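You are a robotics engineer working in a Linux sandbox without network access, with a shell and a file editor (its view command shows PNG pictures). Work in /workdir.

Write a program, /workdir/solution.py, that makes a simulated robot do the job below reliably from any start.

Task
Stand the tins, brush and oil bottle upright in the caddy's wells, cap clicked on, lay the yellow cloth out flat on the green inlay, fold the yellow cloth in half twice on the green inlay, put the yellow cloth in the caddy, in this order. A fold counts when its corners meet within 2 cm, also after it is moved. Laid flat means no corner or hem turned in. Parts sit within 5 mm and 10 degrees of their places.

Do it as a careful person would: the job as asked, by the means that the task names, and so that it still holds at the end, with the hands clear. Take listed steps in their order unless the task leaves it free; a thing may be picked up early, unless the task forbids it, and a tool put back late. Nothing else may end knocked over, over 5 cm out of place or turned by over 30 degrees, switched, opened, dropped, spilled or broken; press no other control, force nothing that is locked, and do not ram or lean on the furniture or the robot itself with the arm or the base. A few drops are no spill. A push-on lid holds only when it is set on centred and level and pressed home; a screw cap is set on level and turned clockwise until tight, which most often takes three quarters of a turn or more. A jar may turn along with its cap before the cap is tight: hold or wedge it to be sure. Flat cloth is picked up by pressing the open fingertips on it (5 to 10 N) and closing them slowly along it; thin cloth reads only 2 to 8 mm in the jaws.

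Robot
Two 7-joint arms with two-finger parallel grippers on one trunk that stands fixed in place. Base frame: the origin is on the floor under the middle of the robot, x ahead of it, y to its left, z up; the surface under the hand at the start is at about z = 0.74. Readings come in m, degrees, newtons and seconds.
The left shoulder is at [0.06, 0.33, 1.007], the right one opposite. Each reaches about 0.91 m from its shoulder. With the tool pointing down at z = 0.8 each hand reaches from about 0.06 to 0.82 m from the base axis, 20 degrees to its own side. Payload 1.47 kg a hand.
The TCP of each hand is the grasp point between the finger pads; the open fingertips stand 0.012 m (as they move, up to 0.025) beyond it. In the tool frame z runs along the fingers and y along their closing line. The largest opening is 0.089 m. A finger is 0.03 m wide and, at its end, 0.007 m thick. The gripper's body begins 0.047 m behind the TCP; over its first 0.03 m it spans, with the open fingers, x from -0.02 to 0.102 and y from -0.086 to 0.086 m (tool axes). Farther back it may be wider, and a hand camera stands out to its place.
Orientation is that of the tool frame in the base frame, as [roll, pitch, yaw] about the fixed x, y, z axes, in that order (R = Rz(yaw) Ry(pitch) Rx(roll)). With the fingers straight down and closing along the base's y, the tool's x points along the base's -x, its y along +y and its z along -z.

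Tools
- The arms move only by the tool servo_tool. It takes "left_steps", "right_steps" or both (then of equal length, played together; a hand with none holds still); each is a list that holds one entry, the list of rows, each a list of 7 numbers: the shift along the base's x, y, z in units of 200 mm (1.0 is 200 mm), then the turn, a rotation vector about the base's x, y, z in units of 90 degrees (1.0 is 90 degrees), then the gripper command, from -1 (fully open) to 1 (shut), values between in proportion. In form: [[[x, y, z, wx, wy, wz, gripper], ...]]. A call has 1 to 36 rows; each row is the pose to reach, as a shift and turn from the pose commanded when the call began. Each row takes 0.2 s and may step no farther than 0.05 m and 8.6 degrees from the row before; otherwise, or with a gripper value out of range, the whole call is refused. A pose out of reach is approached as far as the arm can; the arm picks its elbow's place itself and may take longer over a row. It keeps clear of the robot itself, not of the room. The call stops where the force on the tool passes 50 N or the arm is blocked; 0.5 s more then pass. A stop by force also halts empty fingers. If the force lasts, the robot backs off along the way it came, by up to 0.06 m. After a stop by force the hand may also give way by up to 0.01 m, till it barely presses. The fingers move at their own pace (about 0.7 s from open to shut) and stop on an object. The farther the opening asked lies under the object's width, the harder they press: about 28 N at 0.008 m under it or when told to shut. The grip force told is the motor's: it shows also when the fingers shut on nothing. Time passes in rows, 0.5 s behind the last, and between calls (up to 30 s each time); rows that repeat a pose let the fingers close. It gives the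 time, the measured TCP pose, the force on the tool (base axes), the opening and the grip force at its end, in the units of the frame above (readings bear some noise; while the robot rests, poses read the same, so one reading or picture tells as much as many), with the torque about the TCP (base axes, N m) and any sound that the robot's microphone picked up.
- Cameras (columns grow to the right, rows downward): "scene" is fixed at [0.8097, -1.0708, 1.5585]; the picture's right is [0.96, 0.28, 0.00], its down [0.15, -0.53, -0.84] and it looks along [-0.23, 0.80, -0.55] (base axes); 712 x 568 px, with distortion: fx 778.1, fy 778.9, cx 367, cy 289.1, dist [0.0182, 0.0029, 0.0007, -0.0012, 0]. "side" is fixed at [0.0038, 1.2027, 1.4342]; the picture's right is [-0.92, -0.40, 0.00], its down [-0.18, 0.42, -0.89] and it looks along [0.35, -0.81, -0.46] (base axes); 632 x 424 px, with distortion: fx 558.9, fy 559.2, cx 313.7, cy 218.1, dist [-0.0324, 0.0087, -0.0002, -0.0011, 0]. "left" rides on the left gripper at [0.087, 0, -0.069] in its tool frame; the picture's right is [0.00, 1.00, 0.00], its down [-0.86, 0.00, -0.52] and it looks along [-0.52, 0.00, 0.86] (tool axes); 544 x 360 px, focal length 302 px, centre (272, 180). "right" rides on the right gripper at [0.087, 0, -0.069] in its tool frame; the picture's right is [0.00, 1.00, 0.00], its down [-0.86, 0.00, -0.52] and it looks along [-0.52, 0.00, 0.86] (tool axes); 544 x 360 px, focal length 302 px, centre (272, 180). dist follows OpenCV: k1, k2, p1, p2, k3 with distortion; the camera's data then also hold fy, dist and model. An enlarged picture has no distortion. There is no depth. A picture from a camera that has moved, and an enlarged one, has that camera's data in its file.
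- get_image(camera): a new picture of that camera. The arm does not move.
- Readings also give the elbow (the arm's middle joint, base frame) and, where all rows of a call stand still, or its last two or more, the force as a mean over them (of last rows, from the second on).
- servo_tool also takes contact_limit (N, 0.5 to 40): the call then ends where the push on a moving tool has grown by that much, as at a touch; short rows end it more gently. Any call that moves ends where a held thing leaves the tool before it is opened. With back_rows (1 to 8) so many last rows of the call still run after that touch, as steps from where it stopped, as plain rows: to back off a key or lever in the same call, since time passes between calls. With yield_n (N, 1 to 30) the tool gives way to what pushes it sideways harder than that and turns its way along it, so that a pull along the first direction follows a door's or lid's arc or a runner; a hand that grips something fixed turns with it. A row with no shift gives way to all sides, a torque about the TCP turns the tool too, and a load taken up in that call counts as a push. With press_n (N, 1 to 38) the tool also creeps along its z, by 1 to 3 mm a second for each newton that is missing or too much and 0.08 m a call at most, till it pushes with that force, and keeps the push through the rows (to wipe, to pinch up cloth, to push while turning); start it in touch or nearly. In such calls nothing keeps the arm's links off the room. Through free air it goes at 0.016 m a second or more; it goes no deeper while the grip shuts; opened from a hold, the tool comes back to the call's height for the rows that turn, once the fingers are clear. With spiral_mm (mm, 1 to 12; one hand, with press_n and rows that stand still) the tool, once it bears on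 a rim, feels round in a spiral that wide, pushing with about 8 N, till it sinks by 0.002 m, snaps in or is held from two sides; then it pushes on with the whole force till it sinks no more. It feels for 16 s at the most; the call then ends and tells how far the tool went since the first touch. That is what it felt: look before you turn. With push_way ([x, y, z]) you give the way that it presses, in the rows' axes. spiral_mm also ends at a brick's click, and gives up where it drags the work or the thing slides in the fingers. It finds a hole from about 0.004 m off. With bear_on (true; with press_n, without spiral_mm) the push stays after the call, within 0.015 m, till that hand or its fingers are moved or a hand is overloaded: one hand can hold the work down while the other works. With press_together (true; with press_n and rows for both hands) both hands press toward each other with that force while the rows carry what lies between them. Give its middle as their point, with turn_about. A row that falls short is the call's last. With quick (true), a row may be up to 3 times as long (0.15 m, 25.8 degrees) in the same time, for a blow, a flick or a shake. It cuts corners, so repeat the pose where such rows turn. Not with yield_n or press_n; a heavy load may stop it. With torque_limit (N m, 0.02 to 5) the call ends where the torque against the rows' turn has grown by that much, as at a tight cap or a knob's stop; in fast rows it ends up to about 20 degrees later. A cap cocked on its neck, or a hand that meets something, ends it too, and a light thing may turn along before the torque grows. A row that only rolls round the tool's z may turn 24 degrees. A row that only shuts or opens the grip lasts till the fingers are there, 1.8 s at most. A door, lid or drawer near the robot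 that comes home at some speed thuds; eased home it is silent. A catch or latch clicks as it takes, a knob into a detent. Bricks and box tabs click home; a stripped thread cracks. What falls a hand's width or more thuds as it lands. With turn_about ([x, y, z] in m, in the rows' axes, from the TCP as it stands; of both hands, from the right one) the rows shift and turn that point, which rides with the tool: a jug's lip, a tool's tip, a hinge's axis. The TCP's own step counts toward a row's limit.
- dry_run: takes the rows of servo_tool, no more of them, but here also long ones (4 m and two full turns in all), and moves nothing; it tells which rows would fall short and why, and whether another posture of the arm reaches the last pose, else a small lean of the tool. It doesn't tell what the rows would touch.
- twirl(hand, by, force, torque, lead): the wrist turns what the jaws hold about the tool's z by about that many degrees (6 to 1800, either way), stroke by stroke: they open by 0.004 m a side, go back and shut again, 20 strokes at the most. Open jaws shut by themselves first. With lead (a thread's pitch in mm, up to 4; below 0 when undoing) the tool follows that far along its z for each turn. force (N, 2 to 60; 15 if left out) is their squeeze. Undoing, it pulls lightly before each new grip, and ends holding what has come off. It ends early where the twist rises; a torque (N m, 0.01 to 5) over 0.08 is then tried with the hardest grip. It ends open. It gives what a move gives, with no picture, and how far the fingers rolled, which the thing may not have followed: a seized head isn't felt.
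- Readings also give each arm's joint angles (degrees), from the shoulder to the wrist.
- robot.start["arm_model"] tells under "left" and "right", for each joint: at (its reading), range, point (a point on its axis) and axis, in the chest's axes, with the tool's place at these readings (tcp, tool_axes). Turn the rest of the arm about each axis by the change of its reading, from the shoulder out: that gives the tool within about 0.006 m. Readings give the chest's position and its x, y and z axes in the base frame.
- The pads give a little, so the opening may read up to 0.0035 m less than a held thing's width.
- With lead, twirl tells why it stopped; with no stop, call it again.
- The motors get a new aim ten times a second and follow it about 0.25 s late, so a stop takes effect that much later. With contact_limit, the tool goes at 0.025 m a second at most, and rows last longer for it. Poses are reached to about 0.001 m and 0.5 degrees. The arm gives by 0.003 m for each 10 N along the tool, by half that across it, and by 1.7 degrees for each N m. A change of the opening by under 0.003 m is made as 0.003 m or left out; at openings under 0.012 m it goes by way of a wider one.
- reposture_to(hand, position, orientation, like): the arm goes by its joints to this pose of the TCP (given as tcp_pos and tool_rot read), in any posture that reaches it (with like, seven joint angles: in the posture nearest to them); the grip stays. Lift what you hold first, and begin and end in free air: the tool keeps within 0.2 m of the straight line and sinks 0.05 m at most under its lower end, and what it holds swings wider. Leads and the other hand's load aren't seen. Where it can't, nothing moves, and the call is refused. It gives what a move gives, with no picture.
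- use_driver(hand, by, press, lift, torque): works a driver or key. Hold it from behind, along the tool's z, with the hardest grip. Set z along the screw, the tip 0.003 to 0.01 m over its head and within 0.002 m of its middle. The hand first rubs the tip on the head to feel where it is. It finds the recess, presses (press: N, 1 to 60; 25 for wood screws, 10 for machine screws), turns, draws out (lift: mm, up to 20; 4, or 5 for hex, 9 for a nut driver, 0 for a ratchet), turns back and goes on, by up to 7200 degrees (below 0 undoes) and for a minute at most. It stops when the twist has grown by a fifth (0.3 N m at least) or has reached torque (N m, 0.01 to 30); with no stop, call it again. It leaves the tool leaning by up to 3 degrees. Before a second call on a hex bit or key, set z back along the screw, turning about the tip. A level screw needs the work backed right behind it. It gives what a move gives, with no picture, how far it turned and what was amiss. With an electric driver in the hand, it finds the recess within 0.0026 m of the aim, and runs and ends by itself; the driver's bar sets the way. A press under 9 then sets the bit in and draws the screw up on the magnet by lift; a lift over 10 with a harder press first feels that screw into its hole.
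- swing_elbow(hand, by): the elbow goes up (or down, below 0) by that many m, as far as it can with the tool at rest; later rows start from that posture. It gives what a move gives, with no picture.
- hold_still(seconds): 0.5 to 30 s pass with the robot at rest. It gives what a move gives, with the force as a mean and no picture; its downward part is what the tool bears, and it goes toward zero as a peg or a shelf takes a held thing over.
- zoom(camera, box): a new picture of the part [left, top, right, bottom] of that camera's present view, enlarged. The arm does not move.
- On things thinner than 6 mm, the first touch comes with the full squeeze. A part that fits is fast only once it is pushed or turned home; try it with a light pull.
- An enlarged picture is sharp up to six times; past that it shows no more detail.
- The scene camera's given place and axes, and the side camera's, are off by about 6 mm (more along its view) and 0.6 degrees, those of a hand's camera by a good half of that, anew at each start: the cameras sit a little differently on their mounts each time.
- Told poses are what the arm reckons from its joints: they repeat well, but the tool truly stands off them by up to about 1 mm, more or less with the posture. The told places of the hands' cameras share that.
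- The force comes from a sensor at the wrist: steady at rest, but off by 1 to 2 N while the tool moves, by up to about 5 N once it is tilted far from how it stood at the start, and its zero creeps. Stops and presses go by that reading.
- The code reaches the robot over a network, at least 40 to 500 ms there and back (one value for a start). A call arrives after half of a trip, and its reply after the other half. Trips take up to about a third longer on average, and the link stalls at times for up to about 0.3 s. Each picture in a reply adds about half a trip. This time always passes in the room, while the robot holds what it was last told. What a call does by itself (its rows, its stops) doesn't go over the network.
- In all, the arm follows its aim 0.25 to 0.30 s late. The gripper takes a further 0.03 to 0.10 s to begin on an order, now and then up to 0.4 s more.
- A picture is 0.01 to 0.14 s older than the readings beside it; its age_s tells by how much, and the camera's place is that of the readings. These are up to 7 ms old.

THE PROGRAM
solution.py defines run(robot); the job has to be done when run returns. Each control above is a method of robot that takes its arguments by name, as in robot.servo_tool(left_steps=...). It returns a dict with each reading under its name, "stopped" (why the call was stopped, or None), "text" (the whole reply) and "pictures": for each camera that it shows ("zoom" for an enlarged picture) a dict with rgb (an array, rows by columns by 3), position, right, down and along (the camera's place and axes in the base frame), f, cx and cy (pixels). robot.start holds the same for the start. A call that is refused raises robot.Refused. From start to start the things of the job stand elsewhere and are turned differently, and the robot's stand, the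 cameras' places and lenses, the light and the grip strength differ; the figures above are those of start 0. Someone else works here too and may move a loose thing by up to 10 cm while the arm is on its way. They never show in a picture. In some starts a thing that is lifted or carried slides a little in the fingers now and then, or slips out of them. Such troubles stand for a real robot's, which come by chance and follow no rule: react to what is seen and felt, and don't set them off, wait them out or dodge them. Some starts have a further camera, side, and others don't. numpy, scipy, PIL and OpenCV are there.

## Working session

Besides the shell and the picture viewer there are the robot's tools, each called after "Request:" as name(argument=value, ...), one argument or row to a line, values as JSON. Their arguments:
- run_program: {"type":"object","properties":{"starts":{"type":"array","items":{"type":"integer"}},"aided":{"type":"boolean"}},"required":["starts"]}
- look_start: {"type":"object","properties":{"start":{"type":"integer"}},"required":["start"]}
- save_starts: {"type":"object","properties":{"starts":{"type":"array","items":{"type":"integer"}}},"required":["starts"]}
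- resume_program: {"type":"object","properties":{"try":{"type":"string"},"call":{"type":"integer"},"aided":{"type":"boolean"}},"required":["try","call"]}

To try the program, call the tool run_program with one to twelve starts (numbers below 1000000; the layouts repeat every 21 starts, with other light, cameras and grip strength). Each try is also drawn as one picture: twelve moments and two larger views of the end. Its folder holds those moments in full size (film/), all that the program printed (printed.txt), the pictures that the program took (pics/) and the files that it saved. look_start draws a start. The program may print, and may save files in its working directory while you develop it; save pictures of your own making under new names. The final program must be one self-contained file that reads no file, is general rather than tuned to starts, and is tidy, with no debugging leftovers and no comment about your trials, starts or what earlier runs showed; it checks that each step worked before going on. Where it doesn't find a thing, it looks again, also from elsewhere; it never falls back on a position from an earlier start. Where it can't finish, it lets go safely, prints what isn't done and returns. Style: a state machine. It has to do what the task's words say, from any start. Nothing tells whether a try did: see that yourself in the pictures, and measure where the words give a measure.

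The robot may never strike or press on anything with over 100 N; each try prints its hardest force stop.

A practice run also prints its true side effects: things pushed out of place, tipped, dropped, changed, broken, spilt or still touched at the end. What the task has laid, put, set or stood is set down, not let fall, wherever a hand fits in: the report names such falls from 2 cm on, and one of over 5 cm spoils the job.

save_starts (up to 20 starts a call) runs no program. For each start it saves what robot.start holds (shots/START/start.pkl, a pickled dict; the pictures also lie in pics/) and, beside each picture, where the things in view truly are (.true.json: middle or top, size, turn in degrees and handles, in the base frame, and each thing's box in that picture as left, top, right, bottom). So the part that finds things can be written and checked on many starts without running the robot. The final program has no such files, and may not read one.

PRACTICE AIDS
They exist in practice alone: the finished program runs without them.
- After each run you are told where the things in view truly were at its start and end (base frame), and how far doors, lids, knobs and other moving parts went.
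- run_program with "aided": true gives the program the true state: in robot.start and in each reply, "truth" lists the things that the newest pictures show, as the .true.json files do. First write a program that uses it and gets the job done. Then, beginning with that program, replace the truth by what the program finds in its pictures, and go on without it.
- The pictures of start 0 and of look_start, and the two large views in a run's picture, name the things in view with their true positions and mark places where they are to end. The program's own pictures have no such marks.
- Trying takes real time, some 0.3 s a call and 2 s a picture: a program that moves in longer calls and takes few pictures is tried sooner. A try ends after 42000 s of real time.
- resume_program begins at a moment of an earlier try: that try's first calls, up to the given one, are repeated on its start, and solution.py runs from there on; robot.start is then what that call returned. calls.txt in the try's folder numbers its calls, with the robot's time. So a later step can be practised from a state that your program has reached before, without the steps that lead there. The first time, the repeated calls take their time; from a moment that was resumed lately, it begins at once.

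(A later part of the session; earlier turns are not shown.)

```bash
cd /workdir && ls && wc -l src/*.py && cat src/10_motion.py
```

```text
dev
pics
runs
shots
solution.py
src
start0
   320 src/10_motion.py
   209 src/20_camera.py
    76 src/30_edges.py
   158 src/40_shapes.py
   149 src/50_room.py
   114 src/55_scout.py
   113 src/60_grips.py
   248 src/65_stower.py
   181 src/70_cloth.py
   213 src/75_pincher.py
   266 src/80_folder.py
   179 src/90_job.py
  2226 total
import collections
import contextlib
import functools
import itertools

import cv2
import numpy as np
from scipy import ndimage
from scipy.spatial.transform import Rotation

# ----------------------------------------------------------------------------
# Geometry of the robot
#
# A hand pose is the vector [x, y, z, face, lean_x, lean_y, opening]: the TCP,
# the azimuth of the camera's side of the hand, the lean of the fingers from
# straight down (degrees, toward where they point) and the jaws' opening.
# ----------------------------------------------------------------------------

HANDS = ("left", "right")
SIDE = {"left": 1, "right": -1}
SHOULDER = {h: np.array([0.06, 0.33 * SIDE[h], 1.007]) for h in HANDS}
WIDE = 0.089
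PAD = 0.0147
REACH = 0.632
UP = np.array([0.0, 0.0, 1.0])
CAMERA_MOUNT = np.array([0.087, 0.0, -0.069])


class Trouble(Exception):
    """A step did not work out; the state machine decides what comes next."""


def norm(v):
    return float(np.linalg.norm(v))


def unit(v):
    v = np.asarray(v, float)
    return v / (np.linalg.norm(v) + 1e-12)


def heading(degrees):
    return np.array([np.cos(np.radians(degrees)), np.sin(np.radians(degrees))])


def azimuth(v):
    return float(np.degrees(np.arctan2(v[1], v[0])))


def wrap(degrees, period=360.0):
    return (degrees + period / 2) % period - period / 2


def across(v):
    return np.array([-v[1], v[0]])


def at(xy, z):
    return np.array([xy[0], xy[1], z], float)


def pose(p, face=0.0, lean=(0.0, 0.0), opening=WIDE):
    """A hand pose. A single number as lean tips the fingers toward the camera's side."""
    if np.isscalar(lean):
        lean = lean * heading(face)
    return np.array([p[0], p[1], p[2], face, lean[0], lean[1], opening], float)


def moved(q, by=(0.0, 0.0, 0.0), z=None, opening=None):
    q = np.array(q, float)
    q[:3] += by
    if z is not None:
        q[2] = z
    if opening is not None:
        q[6] = opening
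    return q


def lean_matrix(lean):
    return Rotation.from_rotvec([lean[1], -lean[0], 0.0], degrees=True).as_matrix()


def axes(q):
    """The tool's axes (columns) in the base frame."""
    c, s = heading(q[3])
    return lean_matrix(q[4:6]) @ np.array([[c, s, 0.0], [s, -c, 0.0], [0.0, 0.0, -1.0]])


def face_and_lean(frame, near):
    z = frame[:, 2]
    lean = unit(z[:2]) * np.degrees(np.arccos(np.clip(-z[2], -1, 1)))
    face = azimuth(lean_matrix(lean).T @ frame[:, 0])
    return near + wrap(face - near), lean


def outward(hand, p):
    return azimuth(np.asarray(p)[:2] - SHOULDER[hand][:2])


def wrist(hand, q):
    z = axes(q)[:, 2]
    flange = q[:3] - 0.247 * z
    d = at(heading(outward(hand, flange)), -0.15)
    return flange - 0.076 * unit(d - (d @ z) * z)


def in_reach(hand, q):
    return (norm(wrist(hand, q) - SHOULDER[hand]) < REACH
            and abs(q[3] - outward(hand, q)) < 160)


def drawn_in(hand, q):
    """The pose, brought toward the shoulder as far as is needed to reach it."""
    excess = norm(wrist(hand, q) - SHOULDER[hand]) - REACH + 0.01
    return moved(q, at(-max(excess, 0) * heading(outward(hand, q)), 0))


def tip_length(opening):
    """How far the fingertips stand beyond the TCP."""
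    return 0.025 - 0.0131 * ((opening - 0.017) / 0.072) ** 2


def tip_of(q):
    return q[:3] + tip_length(q[6]) * axes(q)[:, 2]


def by_tip(hand, tip, face, lean=(0.0, 0.0)):
    """The pose that has the shut fingertips at a point, leaned on away from the shoulder until it is in reach."""
    q = pose(tip, face, lean, 0.0)
    while True:
        q[:3] = tip - tip_length(0.0) * axes(q)[:, 2]
        if norm(wrist(hand, q) - SHOULDER[hand]) < REACH - 0.004 or norm(q[4:6]) > 80:
            return q
        q[4:6] += heading(outward(hand, tip))


@functools.lru_cache(maxsize=256)
def hand_model(opening):
    """Spheres (x, y, z, radius in the tool's axes) that trace the fingers and cover the rest of the hand."""
    half, tip = opening / 2, tip_length(opening)
    parts = []
    for s in (-1, 1):
        for back, thick in ((0, 0.007), (0.011, 0.01), (0.023, 0.013), (0.036, 0.016)):
            parts += [(x, s * (half + y), tip - back, 0) for x in (-PAD, -PAD / 2, 0, PAD / 2, PAD) for y in (0, thick)]
        parts += [(0, s * (half + 0.016), tip - 0.05, 0.016), (0, s * (half + 0.026), -0.062, 0.019),
                  (0, s * 0.022, -0.077, 0.03), (0, s * 0.015, -0.115, 0.04)]
    parts += [(0, 0, -z, 0.048) for z in (0.16, 0.2, 0.24, 0.28)]
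    parts += [(*CAMERA_MOUNT, 0.02), (0.06, 0, -0.1, 0.014), (-0.053, 0, -0.112, 0.03)]
    return np.array(parts)


def hand_spheres(q):
    model = hand_model(round(q[6], 3))
    return q[:3] + model[:, :3] @ axes(q).T, model[:, 3]


def lowest(q):
    centres, radii = hand_spheres(q)
    return (centres[:, 2] - radii).min()


def strain(hand, q):
    """How awkward a pose is for the arm; infinite if it is out of reach."""
    if not in_reach(hand, q):
        return np.inf
    span = norm(wrist(hand, q) - SHOULDER[hand])
    back = -q[4:6] @ heading(outward(hand, q))
    return (max(0, span - 0.57) * 15 + max(0, 0.33 - span) * 15 + max(0, back) / 25
            + max(0, abs(q[3] - outward(hand, q)) - 120) / 40)


def pose_of(hand, p, frame, opening):
    face, lean = face_and_lean(frame, outward(hand, p))
    return pose(p, face, lean, opening)


def arm_spheres(hand, q):
    """The hand and the forearm, with the elbow taken to be up."""
    centres, radii = hand_spheres(q)
    w = wrist(hand, q)
    span = min(norm(w - SHOULDER[hand]), 0.645)
    along = unit(w - SHOULDER[hand])
    a = (span ** 2 + 0.298 ** 2 - 0.351 ** 2) / (2 * span)
    elbow = SHOULDER[hand] + a * along + np.sqrt(max(0.298 ** 2 - a ** 2, 0)) * unit(UP - along[2] * along)
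    forearm = np.linspace(w, elbow, 8)
    return np.vstack([centres, forearm]), np.concatenate([radii, np.full(8, 0.055)])


def gap_between(a, b):
    distance = np.linalg.norm(a[0][:, None] - b[0][None], axis=2)
    return float((distance - a[1][:, None] - b[1][None]).min())


def arms_gap(left, right):
    return gap_between(arm_spheres("left", left), arm_spheres("right", right))


def by_hand(stations):
    """A list of {hand: pose} as {hand: [poses]}."""
    return {h: [poses[h] for poses in stations] for h in stations[0]}


class Arms:
    """Moves the hands along straight pieces between poses and keeps the last readings."""

    def __init__(self, robot):
        self.robot = robot
        self.readings = robot.start
        self.snaps = 0
        self.opening = {h: 0.0 if robot.start[h + "_finger_force"] > 4 else robot.start[h + "_width"]
                        for h in HANDS}

    def call(self, name, **arguments):
        try:
            reply = getattr(self.robot, name)(**arguments)
        except self.robot.Refused as refusal:
            raise Trouble(f"{name} was refused: {refusal}") from None
        if "left_tcp_pos" in reply:
            self.readings = reply
            self.snaps += any("heard" in line and "snap" in line for line in reply["text"].splitlines())
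        return reply

    def read(self, hand, name):
        return np.array(self.readings[f"{hand}_{name}"], float)

    def width(self, hand):
        return float(self.read(hand, "width"))

    def force(self, hand):
        return self.read(hand, "wrist_force")

    def frame(self, hand):
        return Rotation.from_euler("xyz", self.read(hand, "tool_rot"), degrees=True).as_matrix()

    def pose(self, hand):
        p = self.read(hand, "tcp_pos")
        roll = self.read(hand, "joint angles")[6]
        near = azimuth(p - self.read(hand, "elbow")) + SIDE[hand] * roll
        face, lean = face_and_lean(self.frame(hand), near)
        return pose(p, face, lean, self.opening[hand])

    def rows(self, ways, step, turn):
        """Cuts the ways of one or both hands into rows that they play together."""
        last = {h: self.pose(h) for h in ways}
        rows = {h: [] for h in ways}
        for goals in zip(*ways.values()):
            count = 1
            for h, q in zip(ways, goals):
                d = q - last[h]
                count = max(count, int(np.ceil(norm(d[:3]) / step)),
                            int(np.ceil((abs(d[3]) + norm(d[4:6])) / turn)))
            for h, q in zip(ways, goals):
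                rows[h] += [last[h] + (q - last[h]) * k / count for k in range(1, count + 1)]
                last[h] = q
        return rows

    def steps(self, hand, rows):
        """The rows in the servo's units; each turn is told the way round that follows on from the last."""
        p, frame = self.read(hand, "tcp_pos"), self.frame(hand)
        steps, last = [], np.zeros(3)
        for q in rows:
            turn = Rotation.from_matrix(axes(q) @ frame.T).as_rotvec(degrees=True)
            last = min(turn, turn - 360 * unit(turn), key=lambda t: norm(t - last))
            steps.append([float(v) for v in (*(q[:3] - p) / 0.2, *last / 90, np.clip(1 - 2 * q[6] / WIDE, -1, 1))])
        return [steps]

    def move(self, ways, step=0.045, turn=7.0, **options):
        """Plays ways ({hand: [poses]}); returns why it was stopped, or None."""
        rows = self.rows(ways, step, turn)
        total, done = len(next(iter(rows.values()))), 0
        while done < total:
            count = min(36, total - done)
            for h in rows:
                start = self.pose(h)
                swing = [abs(q[3] - start[3]) + norm(q[4:6] - start[4:6]) for q in rows[h][done:done + count]]
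                count = min([count] + [max(k, 1) for k, s in enumerate(swing) if s > 125])
            part = {h: rows[h][done:done + count] for h in rows}
            reply = self.call("servo_tool", **{h + "_steps": self.steps(h, part[h]) for h in part}, **options)
            for h in part:
                self.opening[h] = part[h][-1][6]
            done += count
            if reply["stopped"]:
                return reply["stopped"]
            if done < total and any(norm(self.read(h, "tcp_pos") - part[h][-1][:3]) > 0.004 for h in part):
                if any(norm(self.read(h, "tcp_pos") - part[h][-1][:3]) > 0.03 for h in part):
                    return "fell short"
                rows, done = self.rows({h: rows[h][done:] for h in rows}, step * 1.02, turn * 1.02), 0
                total = len(next(iter(rows.values())))
        return None

    def go(self, ways, slack=0.012, **options):
        """A move through free air that has to arrive."""
        stopped = self.move(ways, **options)
        for h, way in ways.items():
            q = self.pose(h)
            if norm(q[:3] - way[-1][:3]) > slack or norm(q[3:6] - way[-1][3:6]) > 8:
                raise Trouble(f"the {h} hand did not arrive ({stopped or 'out of reach'})")

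    def can_follow(self, ways):
        """Whether the robot's own check finds all of the ways in reach."""
        for coarse in (1, 1.5, 2, 3):
            rows = self.rows(ways, 0.1 * coarse, 25 * coarse)
            if all(len(part) <= 36 for part in rows.values()):
                break
        steps = {h + "_steps": self.steps(h, part[:36]) for h, part in rows.items()}
        return "every row is in reach" in self.call("dry_run", **steps)["text"]

    def shift(self, hand, by=(0.0, 0.0, 0.0), opening=None, **options):
        return self.move({hand: [moved(self.pose(hand), by, opening=opening)]}, **options)

    def unwind(self, hand):
        """Takes a shoulder that has wound up toward the end of its travel back to a plain posture."""
        joints = self.read(hand, "joint angles")
        if np.abs(joints[[0, 2]]).max() > 135:
            log('   UNWIND', hand, joints)  #DBG
            like = [0.0, -15.0, 0.0, joints[3], 0.0, joints[5], joints[6]]
            with contextlib.suppress(Trouble):
                self.call("reposture_to", hand=hand, position=self.read(hand, "tcp_pos").tolist(),
                          orientation=self.read(hand, "tool_rot").tolist(), like=[float(angle) for angle in like])
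            log('   UNWOUND', hand, self.read(hand, "joint angles"))  #DBG
```

```bash
cd /workdir && cat src/70_cloth.py src/75_pincher.py
```

```text
# ----------------------------------------------------------------------------
# Seeing the inlay and the cloth
# ----------------------------------------------------------------------------

LONG, SHORT = 0.412, 0.297
FARTHEST = 0.858
Corner = collections.namedtuple("Corner", "tip sides sharp")


def farthest(hand, y):
    """The greatest x at which a hand can work on the table, along the line y."""
    return SHOULDER[hand][0] + np.sqrt(FARTHEST ** 2 - (y - SHOULDER[hand][1]) ** 2)


def cloth_coloured(rgb):
    r, g, b, _ = shares(rgb)
    return (r - b > 0.22) & (r > g) & (r - g < 0.25)


class Inlay:
    """The green inlay: its corner nearest to the robot's right, and the lane on it that is free of other things."""

    def __init__(self, near, right, left, others):
        self.near, self.right, self.left, self.others = near, right, left, others

    @classmethod
    def find(cls, view, table):
        plan = Plan((0.15, -0.5), (1.1, 0.7), 0.002)
        points = plan.points(table)
        seen = view.sees(points)
        green, yellow = (view.sample(view.colours[name], points) > 0.5 for name in ("green", "yellow"))
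        found = pieces(opened(closed(green, 3), 4), 15000)
        if not found:
            return None
        edges = []
        for mask, valid in ((found[0], seen & ~yellow), (found[0].T, (seen & ~yellow).T)):
            first, lines = mask.argmax(0), np.arange(mask.shape[1])
            bordered = (first > 5) & valid[first - 5, lines]
            if bordered.sum() < 40:
                return None
            edges.append(np.percentile(first[bordered], 15) - 1.5)
        near, right = plan.place(edges)
        ahead, aside = points[..., 0] - near, points[..., 1] - right
        lane = (ahead > 0.01) & (ahead < 0.5) & (aside > SHORT) & (aside < 0.6)
        others = points[opened(lane & seen & ~found[0] & ~closed(yellow, 3), 6)]
        return cls(near, right, others[:, 1].min(initial=right + 0.6), others[::150] + 0.02 * UP)

    def middle(self, span):
        """The y along which a cloth of this width is laid: well onto the inlay, as far as the right arm reaches."""
        handy = np.sqrt((FARTHEST - 0.015) ** 2 - (self.near + LONG - SHOULDER["right"][0]) ** 2) + SHOULDER["right"][1]
        return min(np.clip(handy, self.right + 0.02, self.right + 0.05) + span / 2, (self.right + self.left) / 2)

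    def overhang(self, points):
        """How far points lie beyond the lane's near, right and left border."""
        return np.array([self.near - points[:, 0].min(), self.right - points[:, 1].min(), points[:, 1].max() - self.left])

    def clearance(self, centres, radii):
        return gap_between((centres, radii), (self.others, np.full(len(self.others), 0.02))) if len(self.others) else 1.0


class Sheet:
    """The cloth as it is seen from above: its outline on the table, and the corners of that outline."""

    def __init__(self, plan, picture, mask, whole):
        self.plan, self.picture, self.mask, self.whole = plan, picture, mask, whole
        self.area = mask.sum() * plan.cell ** 2
        self.middle = plan.place(np.argwhere(mask).mean(0))
        border = ndimage.gaussian_filter1d(plan.place(outline(mask)), 1.5, axis=0, mode="wrap")
        run = np.concatenate([[0], np.cumsum(np.linalg.norm(np.roll(border, -1, 0) - border, axis=1))])
        marks = np.arange(0, run[-1], 0.001)
        self.border = np.stack([np.interp(marks, run[:-1], c, period=run[-1]) for c in border.T], 1)

    @classmethod
    def find(cls, views, plan, level):
        """The largest yellow patch; each picture fills in what those before it do not show."""
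        picture, seen = np.zeros((*plan.shape, 3), np.uint8), np.zeros(plan.shape, bool)
        for view in views:
            laid, valid = plan.lay(view, level)
            picture[valid & ~seen] = np.clip(laid * (view.grey.mean() / view.grey), 0, 255)[valid & ~seen]
            seen |= valid
        found = pieces(opened(cloth_coloured(picture) & seen, 1), 0.006 / plan.cell ** 2)
        if not found:
            return None
        mask = ndimage.binary_fill_holes(found[0])
        return cls(plan, picture, mask, not (mask & ~ndimage.binary_erosion(seen, iterations=5)).any())

    def corners(self):
        """The outline's outward bends; `sharp` (0 to 1) tells how much each is like one of the cloth's own."""
        border, found = self.border, []
        back, on = np.roll(border, 18, 0) - border, np.roll(border, -18, 0) - border
        cosine = (back * on).sum(1) / np.linalg.norm(back, axis=1) / np.linalg.norm(on, axis=1)
        outer = self.plan.value(self.mask, border + (back + on) / 3) > 0.5
        peaks = (cosine == ndimage.maximum_filter1d(cosine, 25, mode="wrap")) & (cosine > -0.88) & outer
        for k in np.flatnonzero(peaks):
            runs = [border[(k + s * np.arange(5, 27)) % len(border)] for s in (-1, 1)]
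            sides = np.array([unit(run[11:].mean(0) - run[:11].mean(0)) for run in runs])
            normals = np.array([across(side) for side in sides])
            feet = np.array([run.mean(0) for run in runs])
            tip = np.linalg.lstsq(normals, (normals * feet).sum(1), rcond=None)[0]
            angle = np.degrees(np.arccos(np.clip(sides[0] @ sides[1], -1, 1)))
            blunt = np.linalg.norm(border - tip, axis=1).min()
            sharp = ramp(angle, 120, 100) * ramp(angle, 20, 70) * ramp(blunt, 0.009, 0.004)
            found.append(Corner(tip if blunt < 0.004 else border[k], sides, float(sharp)))
        return found

    def box(self):
        """The corners of the smallest rectangle round the outline: near right, near left, far left, far right."""
        points = cv2.boxPoints(cv2.minAreaRect((1000 * self.border).astype(np.float32))) / 1000
        return np.array(sorted(points, key=lambda p: (225 + 45 - azimuth(p - points.mean(0))) % 360), float)

    def quad(self):
        """Like the box, but with each side laid along the outline."""
        sides = []
        for a, b in zip(self.box, np.roll(self.box, -1, 0)):
            share = (self.border - a) @ (b - a) / norm(b - a) ** 2
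            depth = np.abs((self.border - a) @ across(unit(b - a)))
            points = self.border[(np.abs(share - 0.5) < 0.43) & (depth < 0.045)]
            if len(points) < 500 * norm(b - a):
                return self.box
            fit = cv2.fitLine((1000 * points).astype(np.float32), cv2.DIST_HUBER, 1.5, 0.01, 0.001).ravel()
            sides.append((*across(fit[:2]), across(fit[:2]) @ fit[2:] / 1000))
        return np.array([np.linalg.solve(pair[:, :2], pair[:, 2]) for pair in np.stack([np.roll(sides, 1, 0), sides], 1)])

    def point(self, ahead, aside):
        """A point by its shares of the way from the near side to the far one, and from the right to the left."""
        return np.array([(1 - ahead) * (1 - aside), (1 - ahead) * aside, ahead * aside, ahead * (1 - aside)]) @ self.quad

    def length(self, aside=0.5):
        return norm(self.point(1, aside) - self.point(0, aside))

    def width(self, ahead=0.5):
        return norm(self.point(ahead, 1) - self.point(ahead, 0))

    def off_outline(self, xy):
        return float(np.linalg.norm(self.border - xy, axis=1).min())

    @property
    def nearly_open(self):
        return self.area > max(0.76 * LONG * SHORT, 0.93 * self.length() * self.width())

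    def shortfalls(self):
        """How much is missing of the whole cloth at the places (ahead, aside) of its far end, sides and corners."""
        length, width = (LONG, SHORT) if self.length() > self.width() else (SHORT, LONG)
        missing = {(1, aside): length - self.length(aside) for aside in (0.2, 0.8)}
        missing.update({(ahead, aside): width - self.width(ahead) for ahead in (0.3, 0.7) for aside in (0, 1)})
        missing.update({place: self.off_outline(self.point(*place)) - 0.002 for place in itertools.product((0, 1), (0, 1))})
        return missing

    @property
    def flat(self):
        return self.area > 0.97 * LONG * SHORT and max(self.shortfalls().values()) < 0.009

    @property
    def skew(self):
        """How far the far side stands to the left of the near one."""
        return (self.point(1, 0.5) - self.point(0, 0.5)) @ unit(self.point(0.5, 1) - self.point(0.5, 0))

    @property
    def doubled(self):
        """Whether it lies in even layers, which a pinch at its border would take together."""
        return 0.88 * self.length() * self.width() < self.area < 0.62 * LONG * SHORT

    @property
    def spine(self):
        """The middle of the twice folded cloth's long side that faces the caddy, and the way from it into the cloth."""
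        ends = [(0.5, 0), (0.5, 1)] if self.length() > self.width() else [(1, 0.5), (0, 0.5)]
        return self.point(*ends[0]), unit(self.point(*ends[1]) - self.point(*ends[0]))

    def misfit(self, folds):
        """How far apart the corners are after one or two folds, by how much larger than due the cloth looks."""
        lengths, widths = ([side(share) for share in (0.1, 0.9)] for side in (self.length, self.width))
        if folds == 2 and lengths < widths:
            lengths, widths = widths, lengths
        length, width = LONG / 2 + 0.003, SHORT if folds == 1 else SHORT / 2 + 0.003
        along, aside = np.abs(np.subtract(lengths, length)).max(), np.abs(np.subtract(widths, width)).max()
        return np.hypot(2 * along, folds * aside) + (self.area < 0.93 * length * width)


# ----------------------------------------------------------------------------
# Looking at the cloth, pinching it and letting it go
# ----------------------------------------------------------------------------

# Where the cloth is pinched, the azimuth along which the jaws had best close, and from how wide.
Pinch = collections.namedtuple("Pinch", "point way opening")
DOWN = [0, 0, -1]


def pinching(pinch, level, face, lean):
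    """The pose whose fingertips rest on both sides of the pinch's point."""
    q = pose((0, 0, 0), face, lean, pinch.opening)
    heel = -PAD * np.clip(lean / 8, -1, 1)
    q[:3] = at(pinch.point, level) - axes(q) @ [heel, 0, tip_length(pinch.opening)]
    q[:2] -= 0.008 * np.clip(lean / 15, -1, 1) * heading(face)
    return q


def resting(hand, q, level, by=(0.0, 0.0), opening=0.0):
    """The pose with its tips shifted, and its lowest point at a level."""
    q = moved(by_tip(hand, at(tip_of(q)[:2] + by, level + 0.003), q[3], q[4:6]), opening=opening)
    return moved(q, UP * (level - lowest(q)))


class Hold:
    """The poses in which both hands have the cloth, to be carried about as one."""

    def __init__(self, poses, table):
        self.poses, self.table = poses, table
        left, right = (tip_of(poses[h])[:2] for h in HANDS)
        self.middle, self.span, self.line = (left + right) / 2, norm(left - right), 90 + wrap(azimuth(left - right) - 90)

    def at(self, xy, height, line=90.0, back=0.0):
        """The poses with their middle over xy, the left hand at the azimuth `line` from the right one,
        and the fingers leaned back toward the cloth that they draw."""
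        turn = line - self.line
        spin, half = turning(np.radians(turn) * UP)[:2, :2], heading(line) * self.span / 2
        return {h: by_tip(h, at(xy + SIDE[h] * half, self.table + height), q[3] + turn, spin @ q[4:6] + back * heading(line + 90))
                for h, q in self.poses.items()}

    def lifting(self, xy, height):
        """The stations that lift the cloth and turn it on the way to xy, till the hands stand abreast."""
        first = min(height, 0.15)
        return [self.at(self.middle + share * (xy - self.middle), first + share * (height - first),
                        self.line + share * (90 - self.line)) for share in np.linspace(0, 1, 6)]


class Pincher:
    def __init__(self, scout):
        self.scout, self.arms, self.eyes, self.room = scout, scout.arms, scout.eyes, scout.room
        self.inlay = None

    def overview(self, xy):
        view = self.scout.view_of("left", at(xy, self.room.table), 0.48, (0, -8, -16, -24), (0,))
        if view is None:
            raise Trouble("the left hand cannot look at the inlay")
        return view

    def find_inlay(self):
        for x, y in ((-0.09, 0.3), (-0.15, 0.2), (0.0, 0.35)):
            self.inlay = Inlay.find(self.overview(self.room.caddy.top[:2] + (x, y)), self.room.table)
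            if self.inlay:
                log('   inlay', self.inlay.near, self.inlay.right, self.inlay.left, len(self.inlay.others), self.room.caddy.top, self.room.caddy.yaw, self.eyes.correction['left'].tolist())  #DBG
                return
        raise Trouble("the inlay was not found")

    def look(self):
        """The cloth as it lies now, from as many places as it takes to see all of it."""
        inlay, level = self.inlay, self.room.table + 0.002
        plan = Plan((inlay.near - 0.1, inlay.right - 0.3), (inlay.near + 0.62, inlay.right + 0.6), 0.001)
        spots = np.array([(0.17, 0.18), (0.05, 0.18), (0.3, 0.18), (0.2, -0.02), (0.2, 0.38)]) + (inlay.near, inlay.right)
        self.scout.travel({"left": viewing(at(spots[0], level), 0.48), "right": Scout.PARKED["right"]})
        views = []
        for spot in spots:
            views.append(self.overview(spot))
            sheet = Sheet.find(views, plan, level)
            if sheet and sheet.whole:
                break
        if sheet is None:
            raise Trouble("the cloth was not found")
        if len(views) == 1:
            low, high = sheet.border.min(0) - 0.015, sheet.border.max(0) + 0.015
            views.insert(0, self.eyes.zoom("left", views[0], np.array([at(low, level), at(high, level)])))
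            sheet = Sheet.find(views, plan, level) or sheet
        logsheet(self, sheet, views)  #DBG
        return sheet

    def trails(self):
        """Whether the scene camera shows cloth at the table's edge."""
        inlay, view = self.inlay, self.eyes.look("scene")
        strip = Plan((inlay.near - 0.05, inlay.right - 0.02), (inlay.near + 0.005, inlay.left + 0.02), 0.004)
        return cloth_coloured(strip.lay(view, self.room.table)[0] * (view.grey.mean() / view.grey)).sum() > 12

    def stances(self, hand, pinch, turn=0.0, offs=(0,)):
        """Poses for a pinch with their costs, cheapest first; the hand has to be free to turn on by `turn`."""
        found, out = [], outward(hand, pinch.point)
        for off, side in itertools.product(offs, (90, -90)):
            face = out + wrap(pinch.way + off + side - out)
            for lean in (0, 6, -6, 12, -12, 18, 24, 30, 36, 42, 48):
                q = pinching(pinch, self.room.table, face, lean)
                if abs(face - out) < 160 and abs(face + turn - out) < 155 and in_reach(hand, q):
                    centres, radii = hand_spheres(moved(q, 0.004 * UP))
                    if min(self.room.clearance(centres, radii), self.inlay.clearance(centres, radii)) > 0.0035:
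                        found.append((abs(off) / 25 + abs(lean) / 20 + abs(face + turn / 2 - out) / 300, q))
        return sorted(found, key=lambda f: f[0])[:30]

    def holds_for(self, pinches, xy, height, offs=(0,)):
        """The handiest holds at two pinches, {hand: pinch}, that can be lifted to over xy: [(cost, hold)]."""
        turn = wrap(90 - azimuth(pinches["left"].point - pinches["right"].point))
        options = [[(cost, q, arm_spheres(h, q)) for cost, q in self.stances(h, pinches[h], turn, offs)] for h in HANDS]
        found = []
        for (a, left, first), (b, right, second) in sorted(itertools.product(*options), key=lambda o: o[0][0] + o[1][0])[:150]:
            hold = Hold({"left": left, "right": right}, self.room.table)
            gap = gap_between(first, second)
            if gap > 0.015 and all(abs(left[3] - h.poses["left"][3]) + abs(right[3] - h.poses["right"][3]) > 40 for _, h in found):
                gap = min([gap] + [arms_gap(*poses.values()) for poses in hold.lifting(xy, height)])
                found += [(a + b + 20 * max(0, 0.04 - gap), hold)] * (gap > 0.01)
            if len(found) == 3:
                break
        return found

    def approach(self, poses, onward=()):
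        """Brings the hands to just over poses, each from its own side, if the arms can go there and onward."""
        over = {h: moved(q, 0.03 * UP) for h, q in poses.items()}
        aside = {h: drawn_in(h, moved(q, (-0.04, 0.1 * SIDE[h], 0.1))) for h, q in over.items()}
        for via in (None, aside):
            way = self.scout.way_to(over, via=via)
            apart = len(poses) == 1 or all(arms_gap(station["left"], station["right"]) > 0.012 for station in way)
            if apart and self.arms.can_follow(by_hand(way + [poses, *onward])):
                self.arms.go(by_hand(way))
                return True
        return False

    def load(self, hand):
        """The force on a hand, and the torque about its fingertips."""
        q, force = self.arms.pose(hand), self.arms.force(hand)
        return np.array([force, self.arms.read(hand, "ft_torque") - np.cross(tip_of(q) - q[:3], force)])

    def press(self, poses, force):
        """Comes down from just over poses and presses on the cloth, rocking each hand until both of its
        fingertips bear alike. Returns the reading that stands for the force."""
        arms = self.arms
        arms.go({h: [moved(q, 0.013 * UP)] for h, q in poses.items()}, step=0.012)
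        idle = {h: self.load(h) for h in poses}
        reading = float(np.clip(force + np.mean([load[0, 2] for load in idle.values()]), 2, 30))
        rock = {h: np.zeros(7) for h in poses}
        arms.move({h: [moved(q, 0.005 * UP)] for h, q in poses.items()})
        for _ in range(7):
            arms.move({h: [arms.pose(h) + rock[h]] * 4 for h in poses}, press_n=reading, push_way=DOWN)
            even = True
            for h, q in poses.items():
                push, torque = self.load(h) - idle[h]
                line, lever = unit(axes(q)[:2, 1]), q[6] / 2 + 0.0035
                uneven = across(torque) @ line / (force * lever)
                rock[h][4:6] = line * np.clip(uneven, -1, 1) * 0.9
                even &= push[2] > 0.6 * force and (abs(uneven) < 0.15 or q[6] == 0)
                log('   press', h, round(push[2], 1), round(uneven, 2), arms.pose(h)[4:6].round(2))  #DBG
            if even:
                break
        return reading

    def holds(self, hand):
        return 0.0012 < self.arms.width(hand) < 0.02 and self.arms.opening[hand] < 0.001

    def pinch(self, poses, force, drift=np.zeros(3), lift=0.025):
        """Presses the open fingertips on the cloth, shuts them slowly and lifts it a little."""
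        arms = self.arms
        reading = self.press(poses, force)
        arms.move({h: [moved(arms.pose(h), share * drift, opening=q[6] * (1 - share)) for share in (*np.linspace(0, 1, 9), 1, 1)]
                   for h, q in poses.items()}, press_n=reading, push_way=DOWN)
        arms.move({h: [arms.pose(h)] * 3 for h in poses}, press_n=3, push_way=DOWN)
        arms.move({h: [moved(arms.pose(h), share * lift * UP) for share in (0.4, 1)] for h in poses})
        log('   PINCH', force, [arms.width(h) for h in poses], [q[3:].round(3).tolist() for q in poses.values()])  #DBG
        return all(self.holds(h) for h in poses)

    def carry(self, stations, **options):
        self.arms.go(by_hand(stations), **options)
        if not all(self.holds(h) for h in stations[0]):
            raise Trouble("the cloth has slipped out")

    def lowered(self, poses, height):
        return {h: resting(h, q, self.room.table + height) for h, q in poses.items()}

    def let_go(self, hands, level, stroke=(0.0, 0.0)):
        """Opens the jaws, strokes the pinched bit down with their tips at a level, and lifts them."""
        arms, ways = self.arms, {}
        for h in hands:
            q = arms.pose(h)
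            way = [resting(h, q, level, share * np.array(stroke), 0.02) for share in (0.33, 0.67, 1)]
            ways[h] = way + [moved(way[-1], 0.05 * UP)]
        arms.move({h: [moved(arms.pose(h), opening=0.014)] for h in hands})
        arms.move(ways)

    def set_down(self, hands=HANDS):
        """Lowers what the hands hold onto the inlay, where they are, and lets go."""
        self.arms.move(by_hand([self.lowered({h: self.arms.pose(h) for h in hands}, 0.012)]), step=0.02, contact_limit=8)
        self.let_go(hands, min(lowest(self.arms.pose(h)) for h in hands))

    def bring_back(self):
        """Draws cloth that one hand or both still hold over the inlay and sets it down there."""
        arms, inlay = self.arms, self.inlay
        hands = [h for h in HANDS if self.holds(h)]
        if hands:
            if len(hands) == 1:
                self.scout.park(*(h for h in HANDS if h not in hands))
            middle = np.mean([tip_of(arms.pose(h)) for h in hands], axis=0)
            spot = np.array([inlay.near + 0.28, inlay.middle(SHORT), self.room.table + 0.09])
            lift = UP * max(0, spot[2] - middle[2])
            arms.move({h: [by_tip(h, tip_of(arms.pose(h)) + by, arms.pose(h)[3], arms.pose(h)[4:6]) for by in (lift, spot - middle)]
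                       for h in hands}, step=0.03)
            self.set_down(hands)
```

```bash
cd /workdir && cat src/80_folder.py
```

```text
# ----------------------------------------------------------------------------
# Spreading, smoothing and folding the cloth, and putting it away
# ----------------------------------------------------------------------------

class Folder(Pincher):
    OFFS = (0, 15, -15, 30, -30, 45, -45, 60, -60, 75, -75)
    HIGH = 0.44

    def __init__(self, scout):
        super().__init__(scout)
        self.missed = []

    # Spreading

    @staticmethod
    def corner_pinch(corner, toward):
        """A pinch in a corner that closes square to its side that leads toward another corner."""
        inward = unit(corner.sides.sum(0))
        along, other = sorted(corner.sides, key=lambda side: -side @ unit(toward - corner.tip))
        if corner.sharp > 0.4 and abs(along @ other) < 0.35:
            return Pinch(corner.tip + 0.015 * along + 0.012 * other, azimuth(across(along)), 0.046)
        return Pinch(corner.tip + 0.022 * inward, azimuth(inward), 0.046)

    def corner_pairs(self, sheet):
        """Corners for the left and the right hand, best the cloth's own that end a whole short side: [(score, a, b)]."""
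        options = []
        corners = [c for c in sheet.corners if c.tip[0] > self.inlay.near - 0.02]
        for a, b in itertools.permutations(corners, 2):
            span, line = norm(a.tip - b.tip), unit(a.tip - b.tip)
            if span > 0.12 and abs(wrap(90 - azimuth(line))) < 115:
                between = b.tip + np.linspace(0.15, 0.85, 8)[:, None] * span * line
                edge = ramp(np.mean([sheet.off_outline(p) for p in between]), 0.018, 0.008) * max(a.sharp, b.sharp)
                ahead = ramp(-(sheet.middle - a.tip) @ across(line), 0.0, 0.05) * ramp(line[1], 0.3, 0.8)
                whole = max(4 * ramp(abs(span - SHORT + 0.002), 0.02, 0.01), 2.5 * ramp(abs(span - LONG), 0.02, 0.01),
                            1.5 * ramp(abs(span - 0.285), 0.07, 0.035))
                score = (1.5 * (a.sharp + b.sharp) + 5 * min(span, 0.3) - 2 * (span > LONG + 0.025) + edge * (1.5 + 0.7 * ahead + whole)
                         - sum(0.8 for p in self.missed for c in (a, b) if norm(p - c.tip) < 0.04))
                options.append((score, a, b))
        return sorted(options, key=lambda o: -o[0])

    def take_corners(self, sheet, xy):
        """Pinches the cloth at the best two corners that can be reached and lifted; None if it isn't held."""
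        pairs, options = self.corner_pairs(sheet), []
        for score, a, b in pairs[:30]:
            if len(options) < 8:
                pinches = {"left": self.corner_pinch(a, b.tip), "right": self.corner_pinch(b, a.tip)}
                options += [(score - 0.4 * cost, hold, a, b) for cost, hold in self.holds_for(pinches, xy, self.HIGH, self.OFFS)]
        for score, hold, a, b in sorted(options, key=lambda o: -o[0]):
            if self.approach(hold.poses, hold.lifting(xy, self.HIGH)):
                log('   choose', round(score, 2), round(pairs[0][0], 2), round(hold.line), [(c.tip.round(3).tolist(), round(c.sharp, 2)) for c in (a, b)])  #DBG
                self.missed += [a.tip, b.tip]
                if self.pinch(hold.poses, 7):
                    return hold
                self.missed = self.missed[:-2] + [c.tip for h, c in zip(HANDS, (a, b)) if not self.holds(h)]
                self.set_down()
                return None
        self.fetch(sheet)
        return None

    def fetch(self, sheet):
        """Draws the cloth toward the near middle of the lane with one hand, so that other corners come in reach."""
        inlay = self.inlay
        goal = np.array([inlay.near + 0.15, inlay.middle(SHORT)])
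        inner = sheet.border[::25] + 0.03 * np.array([unit(sheet.middle - p) for p in sheet.border[::25]])
        spots = [p for p in inner if p[0] > inlay.near + 0.01 and all(norm(p - other) > 0.04 for other in self.missed)]
        by = goal - sheet.middle if norm(goal - sheet.middle) > 0.05 else np.array([0.1, 0.0])
        for spot, hand in itertools.product(sorted(spots, key=lambda p: -p @ by)[:12], HANDS):
            for _, q in self.stances(hand, Pinch(spot, azimuth(by), 0.05), 0, self.OFFS)[:1]:
                end = np.maximum(spot + by, (inlay.near + 0.04, inlay.right + 0.04))
                there = {hand: by_tip(hand, at(end, self.room.table + 0.06), q[3], q[4:6])}
                self.scout.park(*HANDS)
                if self.approach({hand: q}, [there]):
                    self.missed.append(spot)
                    if self.pinch({hand: q}, 9, lift=0.05):
                        self.carry([there], step=0.03)
                    return self.set_down([hand])
        raise Trouble("no part of the cloth can be reached")

    def drape(self, over, low, end, limit):
        """Lowers the hanging cloth before the table's edge and draws it onto the inlay, as far as x = end
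        or until nothing trails. `over` gives the hands' poses for an x and a height."""
        before, last = self.inlay.near - 0.06, min(self.inlay.near + LONG - 0.012, limit)
        end = min(end, last)
        self.carry([over(before, self.HIGH)] + [over(before, low)] * 3)
        self.carry([over(before + share * (end - before), height)
                    for share, height in ((0.35, 0.6 * low), (0.75, 0.045), (0.95, 0.025))], step=0.03)
        while end < last and self.trails():
            end = min(end + 0.06, last)
            self.carry([over(end - 0.015, 0.025)], step=0.02)
        down = self.lowered(over(end, 0.0), 0.004)
        self.carry([down], step=0.02)
        logcloth2(self, 'laid')  #DBG
        self.let_go(down, self.room.table + 0.003, (min(0.04, limit + 0.03 - end), 0))
        self.missed = []

    def spread(self, sheet):
        """Lifts the cloth by two corners, pulls it taut and lays it out."""
        arms, inlay = self.arms, self.inlay
        aloft = np.array([inlay.near + 0.06, inlay.middle(SHORT)])
        hold = self.take_corners(sheet, aloft)
        if hold is None:
            return
        self.carry(hold.lifting(aloft, self.HIGH))
        arms.move({h: [moved(arms.pose(h), (0, SIDE[h] * max(0.02, 0.48 - hold.span) / 2, 0))] for h in HANDS},
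                  step=0.02, contact_limit=3)
        hold = Hold({h: arms.pose(h) for h in HANDS}, self.room.table)
        log('   TAUT', round(hold.span, 4), arms.force('left'), arms.force('right'))  #DBG
        low, length = (0.3, LONG) if sheet.nearly_open and abs(hold.span - 0.265) < 0.035 else (0.16, 0.23)
        hold.span = min(hold.span - 0.005, inlay.left - inlay.right - 0.04)
        y = inlay.middle(hold.span + 0.03)
        self.carry([hold.at((aloft[0], y), self.HIGH)])
        self.drape(lambda x, height: hold.at((x, y), height), low, inlay.near + length,
                   min(farthest(h, y + SIDE[h] * hold.span / 2) for h in HANDS) - 0.025)

    def peel(self, hand, q):
        """Pinches lightly, anew if need be, until the jaws have the top layer alone; failing that, more layers."""
        for opening, force, thickest in ((0.03, 4, 0.003), (0.027, 4, 0.003), (0.034, 3, 0.003), (0.04, 7, 0.02)):
            if self.pinch({hand: moved(q, opening=opening)}, force, lift=0.012) and self.arms.width(hand) < thickest:
                return True
            self.arms.shift(hand, opening=0.03)
        return False

    def shake_out(self, sheet):
        """Lifts the cloth by the top layer at one corner, so that its folds fall open, and lays it out."""
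        inlay, table = self.inlay, self.room.table
        y = inlay.middle(SHORT)
        self.scout.park(*HANDS)
        for corner in sorted(sheet.corners, key=lambda c: c.tip @ (1, -1) + sum(norm(p - c.tip) < 0.04 for p in self.missed)):
            inward = unit(corner.sides.sum(0))
            pinch = Pinch(corner.tip + 0.038 * inward, azimuth(inward), 0.04)
            for hand in sorted(HANDS, key=lambda h: -SIDE[h] * y) * int(pinch.point[0] > inlay.near):
                for _, q in self.stances(hand, pinch, 0, self.OFFS)[:2]:
                    def over(x, height, y=y):
                        return {hand: by_tip(hand, at((x, y), table + height), q[3])}

                    lifting = [over(pinch.point[0], 0.2, pinch.point[1]), over(inlay.near + 0.06, self.HIGH)]
                    if self.approach({hand: q}, lifting):
                        self.missed.append(corner.tip)
                        if self.peel(hand, q):
                            self.carry(lifting)
                            self.drape(over, 0.2, inlay.near + 0.29, farthest(hand, y) - 0.025)
                        return
        self.fetch(sheet)

    # Smoothing

    def draw(self, spots, ways, force):
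        """Presses the shut fingertips on the cloth at spots and slides them by ways, both given by hand."""
        arms, table, ends = self.arms, self.room.table, {}
        for h in HANDS:
            out = outward(h, spots[h])
            ends[h] = resting(h, by_tip(h, at(spots[h] + ways[h], table), out + wrap(azimuth(ways[h]) - out, 180)), table)
        poses = {h: moved(ends[h], at(-ways[h], 0)) for h in HANDS}
        if self.approach(poses, [ends]):
            reading = self.press(poses, force)
            arms.move({h: [moved(arms.pose(h), at(ways[h], 0))] * 2 for h in HANDS},
                      step=max(0.002, norm(ways["left"]) / 10), press_n=reading, push_way=DOWN)
            arms.move({h: [moved(arms.pose(h), 0.04 * UP)] for h in HANDS})

    def settle(self, sheet):
        """Presses the two far corners down, and draws the cloth by them till all of it is on the inlay."""
        near, right, left = self.inlay.overhang(sheet.border)
        spots = {h: sheet.border[np.argmax(sheet.border @ (1, SIDE[h]))] - (0.011, 0.014 * SIDE[h]) for h in HANDS}
        room_ahead = min(farthest(h, spot[1]) - spot[0] for h, spot in spots.items())
        by = np.array([min(0.07 if near > 0.018 else max(near + 0.006, 0.004), room_ahead + 0.006),
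                       max(right + 0.004, 0) - max(left + 0.004, 0)])
        log('   SETTLE', by.round(4))  #DBG
        if by[0] > 0:
            self.draw(spots, {h: by for h in HANDS}, 6)

    def square(self, sheet):
        """Pulls the shorter diagonal of the flat cloth out, so that its corners stand square."""
        spots = {"left": sheet.point(0.94, 0.94), "right": sheet.point(0.06, 0.06)}
        if sheet.skew > 0:
            spots = {"left": sheet.point(0.06, 0.94), "right": sheet.point(0.94, 0.06)}
        pull = unit(spots["left"] - spots["right"]) * (0.0055 + abs(sheet.skew) / 1.1)
        log('   SQUARE', round(sheet.skew * 1000, 1))  #DBG
        self.draw(spots, {h: SIDE[h] * pull / 2 for h in HANDS}, 7)

    # Folding

    def take_line(self, left, right, opening, force, xy, height):
        """Pinches up the cloth at two points and lifts it to over xy, so that it hangs in halves
        from the line through them. None if it isn't held."""
        way = azimuth(across(left - right))
        pinches = {"left": Pinch(left, way, opening), "right": Pinch(right, way, opening)}
        for _, hold in self.holds_for(pinches, xy, height):
            if self.approach(hold.poses, hold.lifting(xy, height)):
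                log('   FOLD line', round(hold.line, 1), hold.middle.round(4), round(hold.span, 4))  #DBG
                if not self.pinch(hold.poses, force):
                    return self.set_down()
                logcloth2(self, 'pinched')  #DBG
                self.carry([hold.at(hold.middle, height, hold.line)] + hold.lifting(xy, height)[1:], step=0.025)
                return hold
        raise Trouble("the line to be folded along cannot be reached")

    def fold_first(self, sheet):
        """Folds the cloth across its length and draws it over the table's edge onto the inlay, the fold ahead."""
        near, y = self.inlay.near, self.inlay.middle(SHORT)
        left, right = (sheet.point(0, aside) + unit(sheet.point(1, aside) - sheet.point(0, aside))
                       * ((LONG + sheet.length(aside)) / 4 + 0.002) for aside in (1, 0))
        inset = 0.018 * unit(left - right)
        hold = self.take_line(left - inset, right + inset, 0.044, 7, np.array([near - 0.06, y]), 0.214)
        if hold:
            self.carry([hold.at((near - 0.06, y), 0.124)] * 3, step=0.025)
            way = [hold.at((near + x, y), height) for x, height in ((0.037, 0.074), (0.164, 0.025), (0.214, 0.015))]
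            self.carry(way + [self.lowered(way[-1], 0.008)], step=0.02)
            self.let_go(HANDS, self.room.table + 0.012, (0.02, 0))

    def fold_second(self, sheet):
        """Folds the cloth across its width, draws it onto the inlay and on round a bend toward the caddy."""
        near, y = self.inlay.near, self.inlay.right + 0.29
        far_end, near_end = sheet.point(1, 0.5), sheet.point(0, 0.5)
        line = unit(far_end - near_end)
        hold = self.take_line(far_end - 0.04 * line, near_end + 0.018 * line, 0.07, 10, np.array([near - 0.01, y]), 0.16)
        if hold:
            for height in (0.16, 0.05):
                self.carry([hold.at((near - 0.09, y), height, back=15)] * 2, step=0.025)
            self.carry([hold.at((near + x, y), height, back=15) for x, height in ((0.01, 0.036), (0.094, 0.025), (0.139, 0.02))], step=0.02)
            logcloth2(self, 'straight')  #DBG
            centre, bend = np.array([near + 0.075, y - 0.165]), []
            for line in range(90, 0, -10):
                poses = hold.at(centre + 0.165 * heading(line) + 0.07 * heading(line - 90), 0.02, line, back=15)
                if bend and (norm(poses["left"][4:6]) > 26 or arms_gap(*poses.values()) < 0.012):
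                    break
                bend, onward = bend + [poses], heading(line - 90)
            self.carry(bend + [self.lowered(bend[-1], 0.008)], step=0.02)
            logcloth2(self, 'laid')  #DBG
            self.let_go(HANDS, self.room.table + 0.006, 0.03 * onward)

    # Putting it away

    def view_tray(self):
        view = self.scout.view_of("right", self.room.caddy.tray(), 0.36)
        if view is None:
            raise Trouble("the right hand cannot look into the tray")
        return view

    def stow(self, sheet):
        """Takes the folded cloth by the middle of its last fold and draws it over the caddy's side into the tray."""
        caddy, table = self.room.caddy, self.room.table
        spine, way = sheet.spine
        turn = wrap(caddy.yaw + 90 - azimuth(way))
        for _, q in self.stances("right", Pinch(spine + 0.0125 * way, azimuth(way), 0.045), turn)[:6]:
            lean = (turning(np.radians(turn) * UP) @ at(q[4:6], 0))[:2]
            stations = [{"right": by_tip("right", at(caddy.point(0, y), table + height), q[3] + turn, lean)}
                        for y, height in ((0.15, 0.06), (0.06, 0.07), (0.0, 0.06), (-0.025, 0.025), (-0.028, 0.016))]
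            if self.approach({"right": q}, stations):
                if not self.pinch({"right": q}, 10, at(way * q[6] / 2, 0), 0.012):
                    return self.set_down(["right"])
                logcloth2(self, 'laid')  #DBG
                self.carry(stations, step=0.015)
                logcloth2(self, 'laid')  #DBG
                return self.let_go(["right"], caddy.tray()[2] + 0.01)
        raise Trouble("the folded cloth cannot be reached")

    def in_tray(self):
        """The cloth as it is seen in the caddy, if all of it lies in the tray."""
        caddy, view = self.room.caddy, self.view_tray()
        plan = Plan(caddy.top[:2] - 0.25, caddy.top[:2] + 0.3, 0.001)
        sheet = Sheet.find([view], plan, caddy.tray()[2] + 0.004)
        logsheet(self, sheet, [view], 'tray')  #DBG
        inner = sheet and sheet.middle + 0.95 * (sheet.border - sheet.middle)
        return sheet if sheet and sheet.whole and all(caddy.over_tray(at(p, 0)) for p in inner[::10]) else None
```

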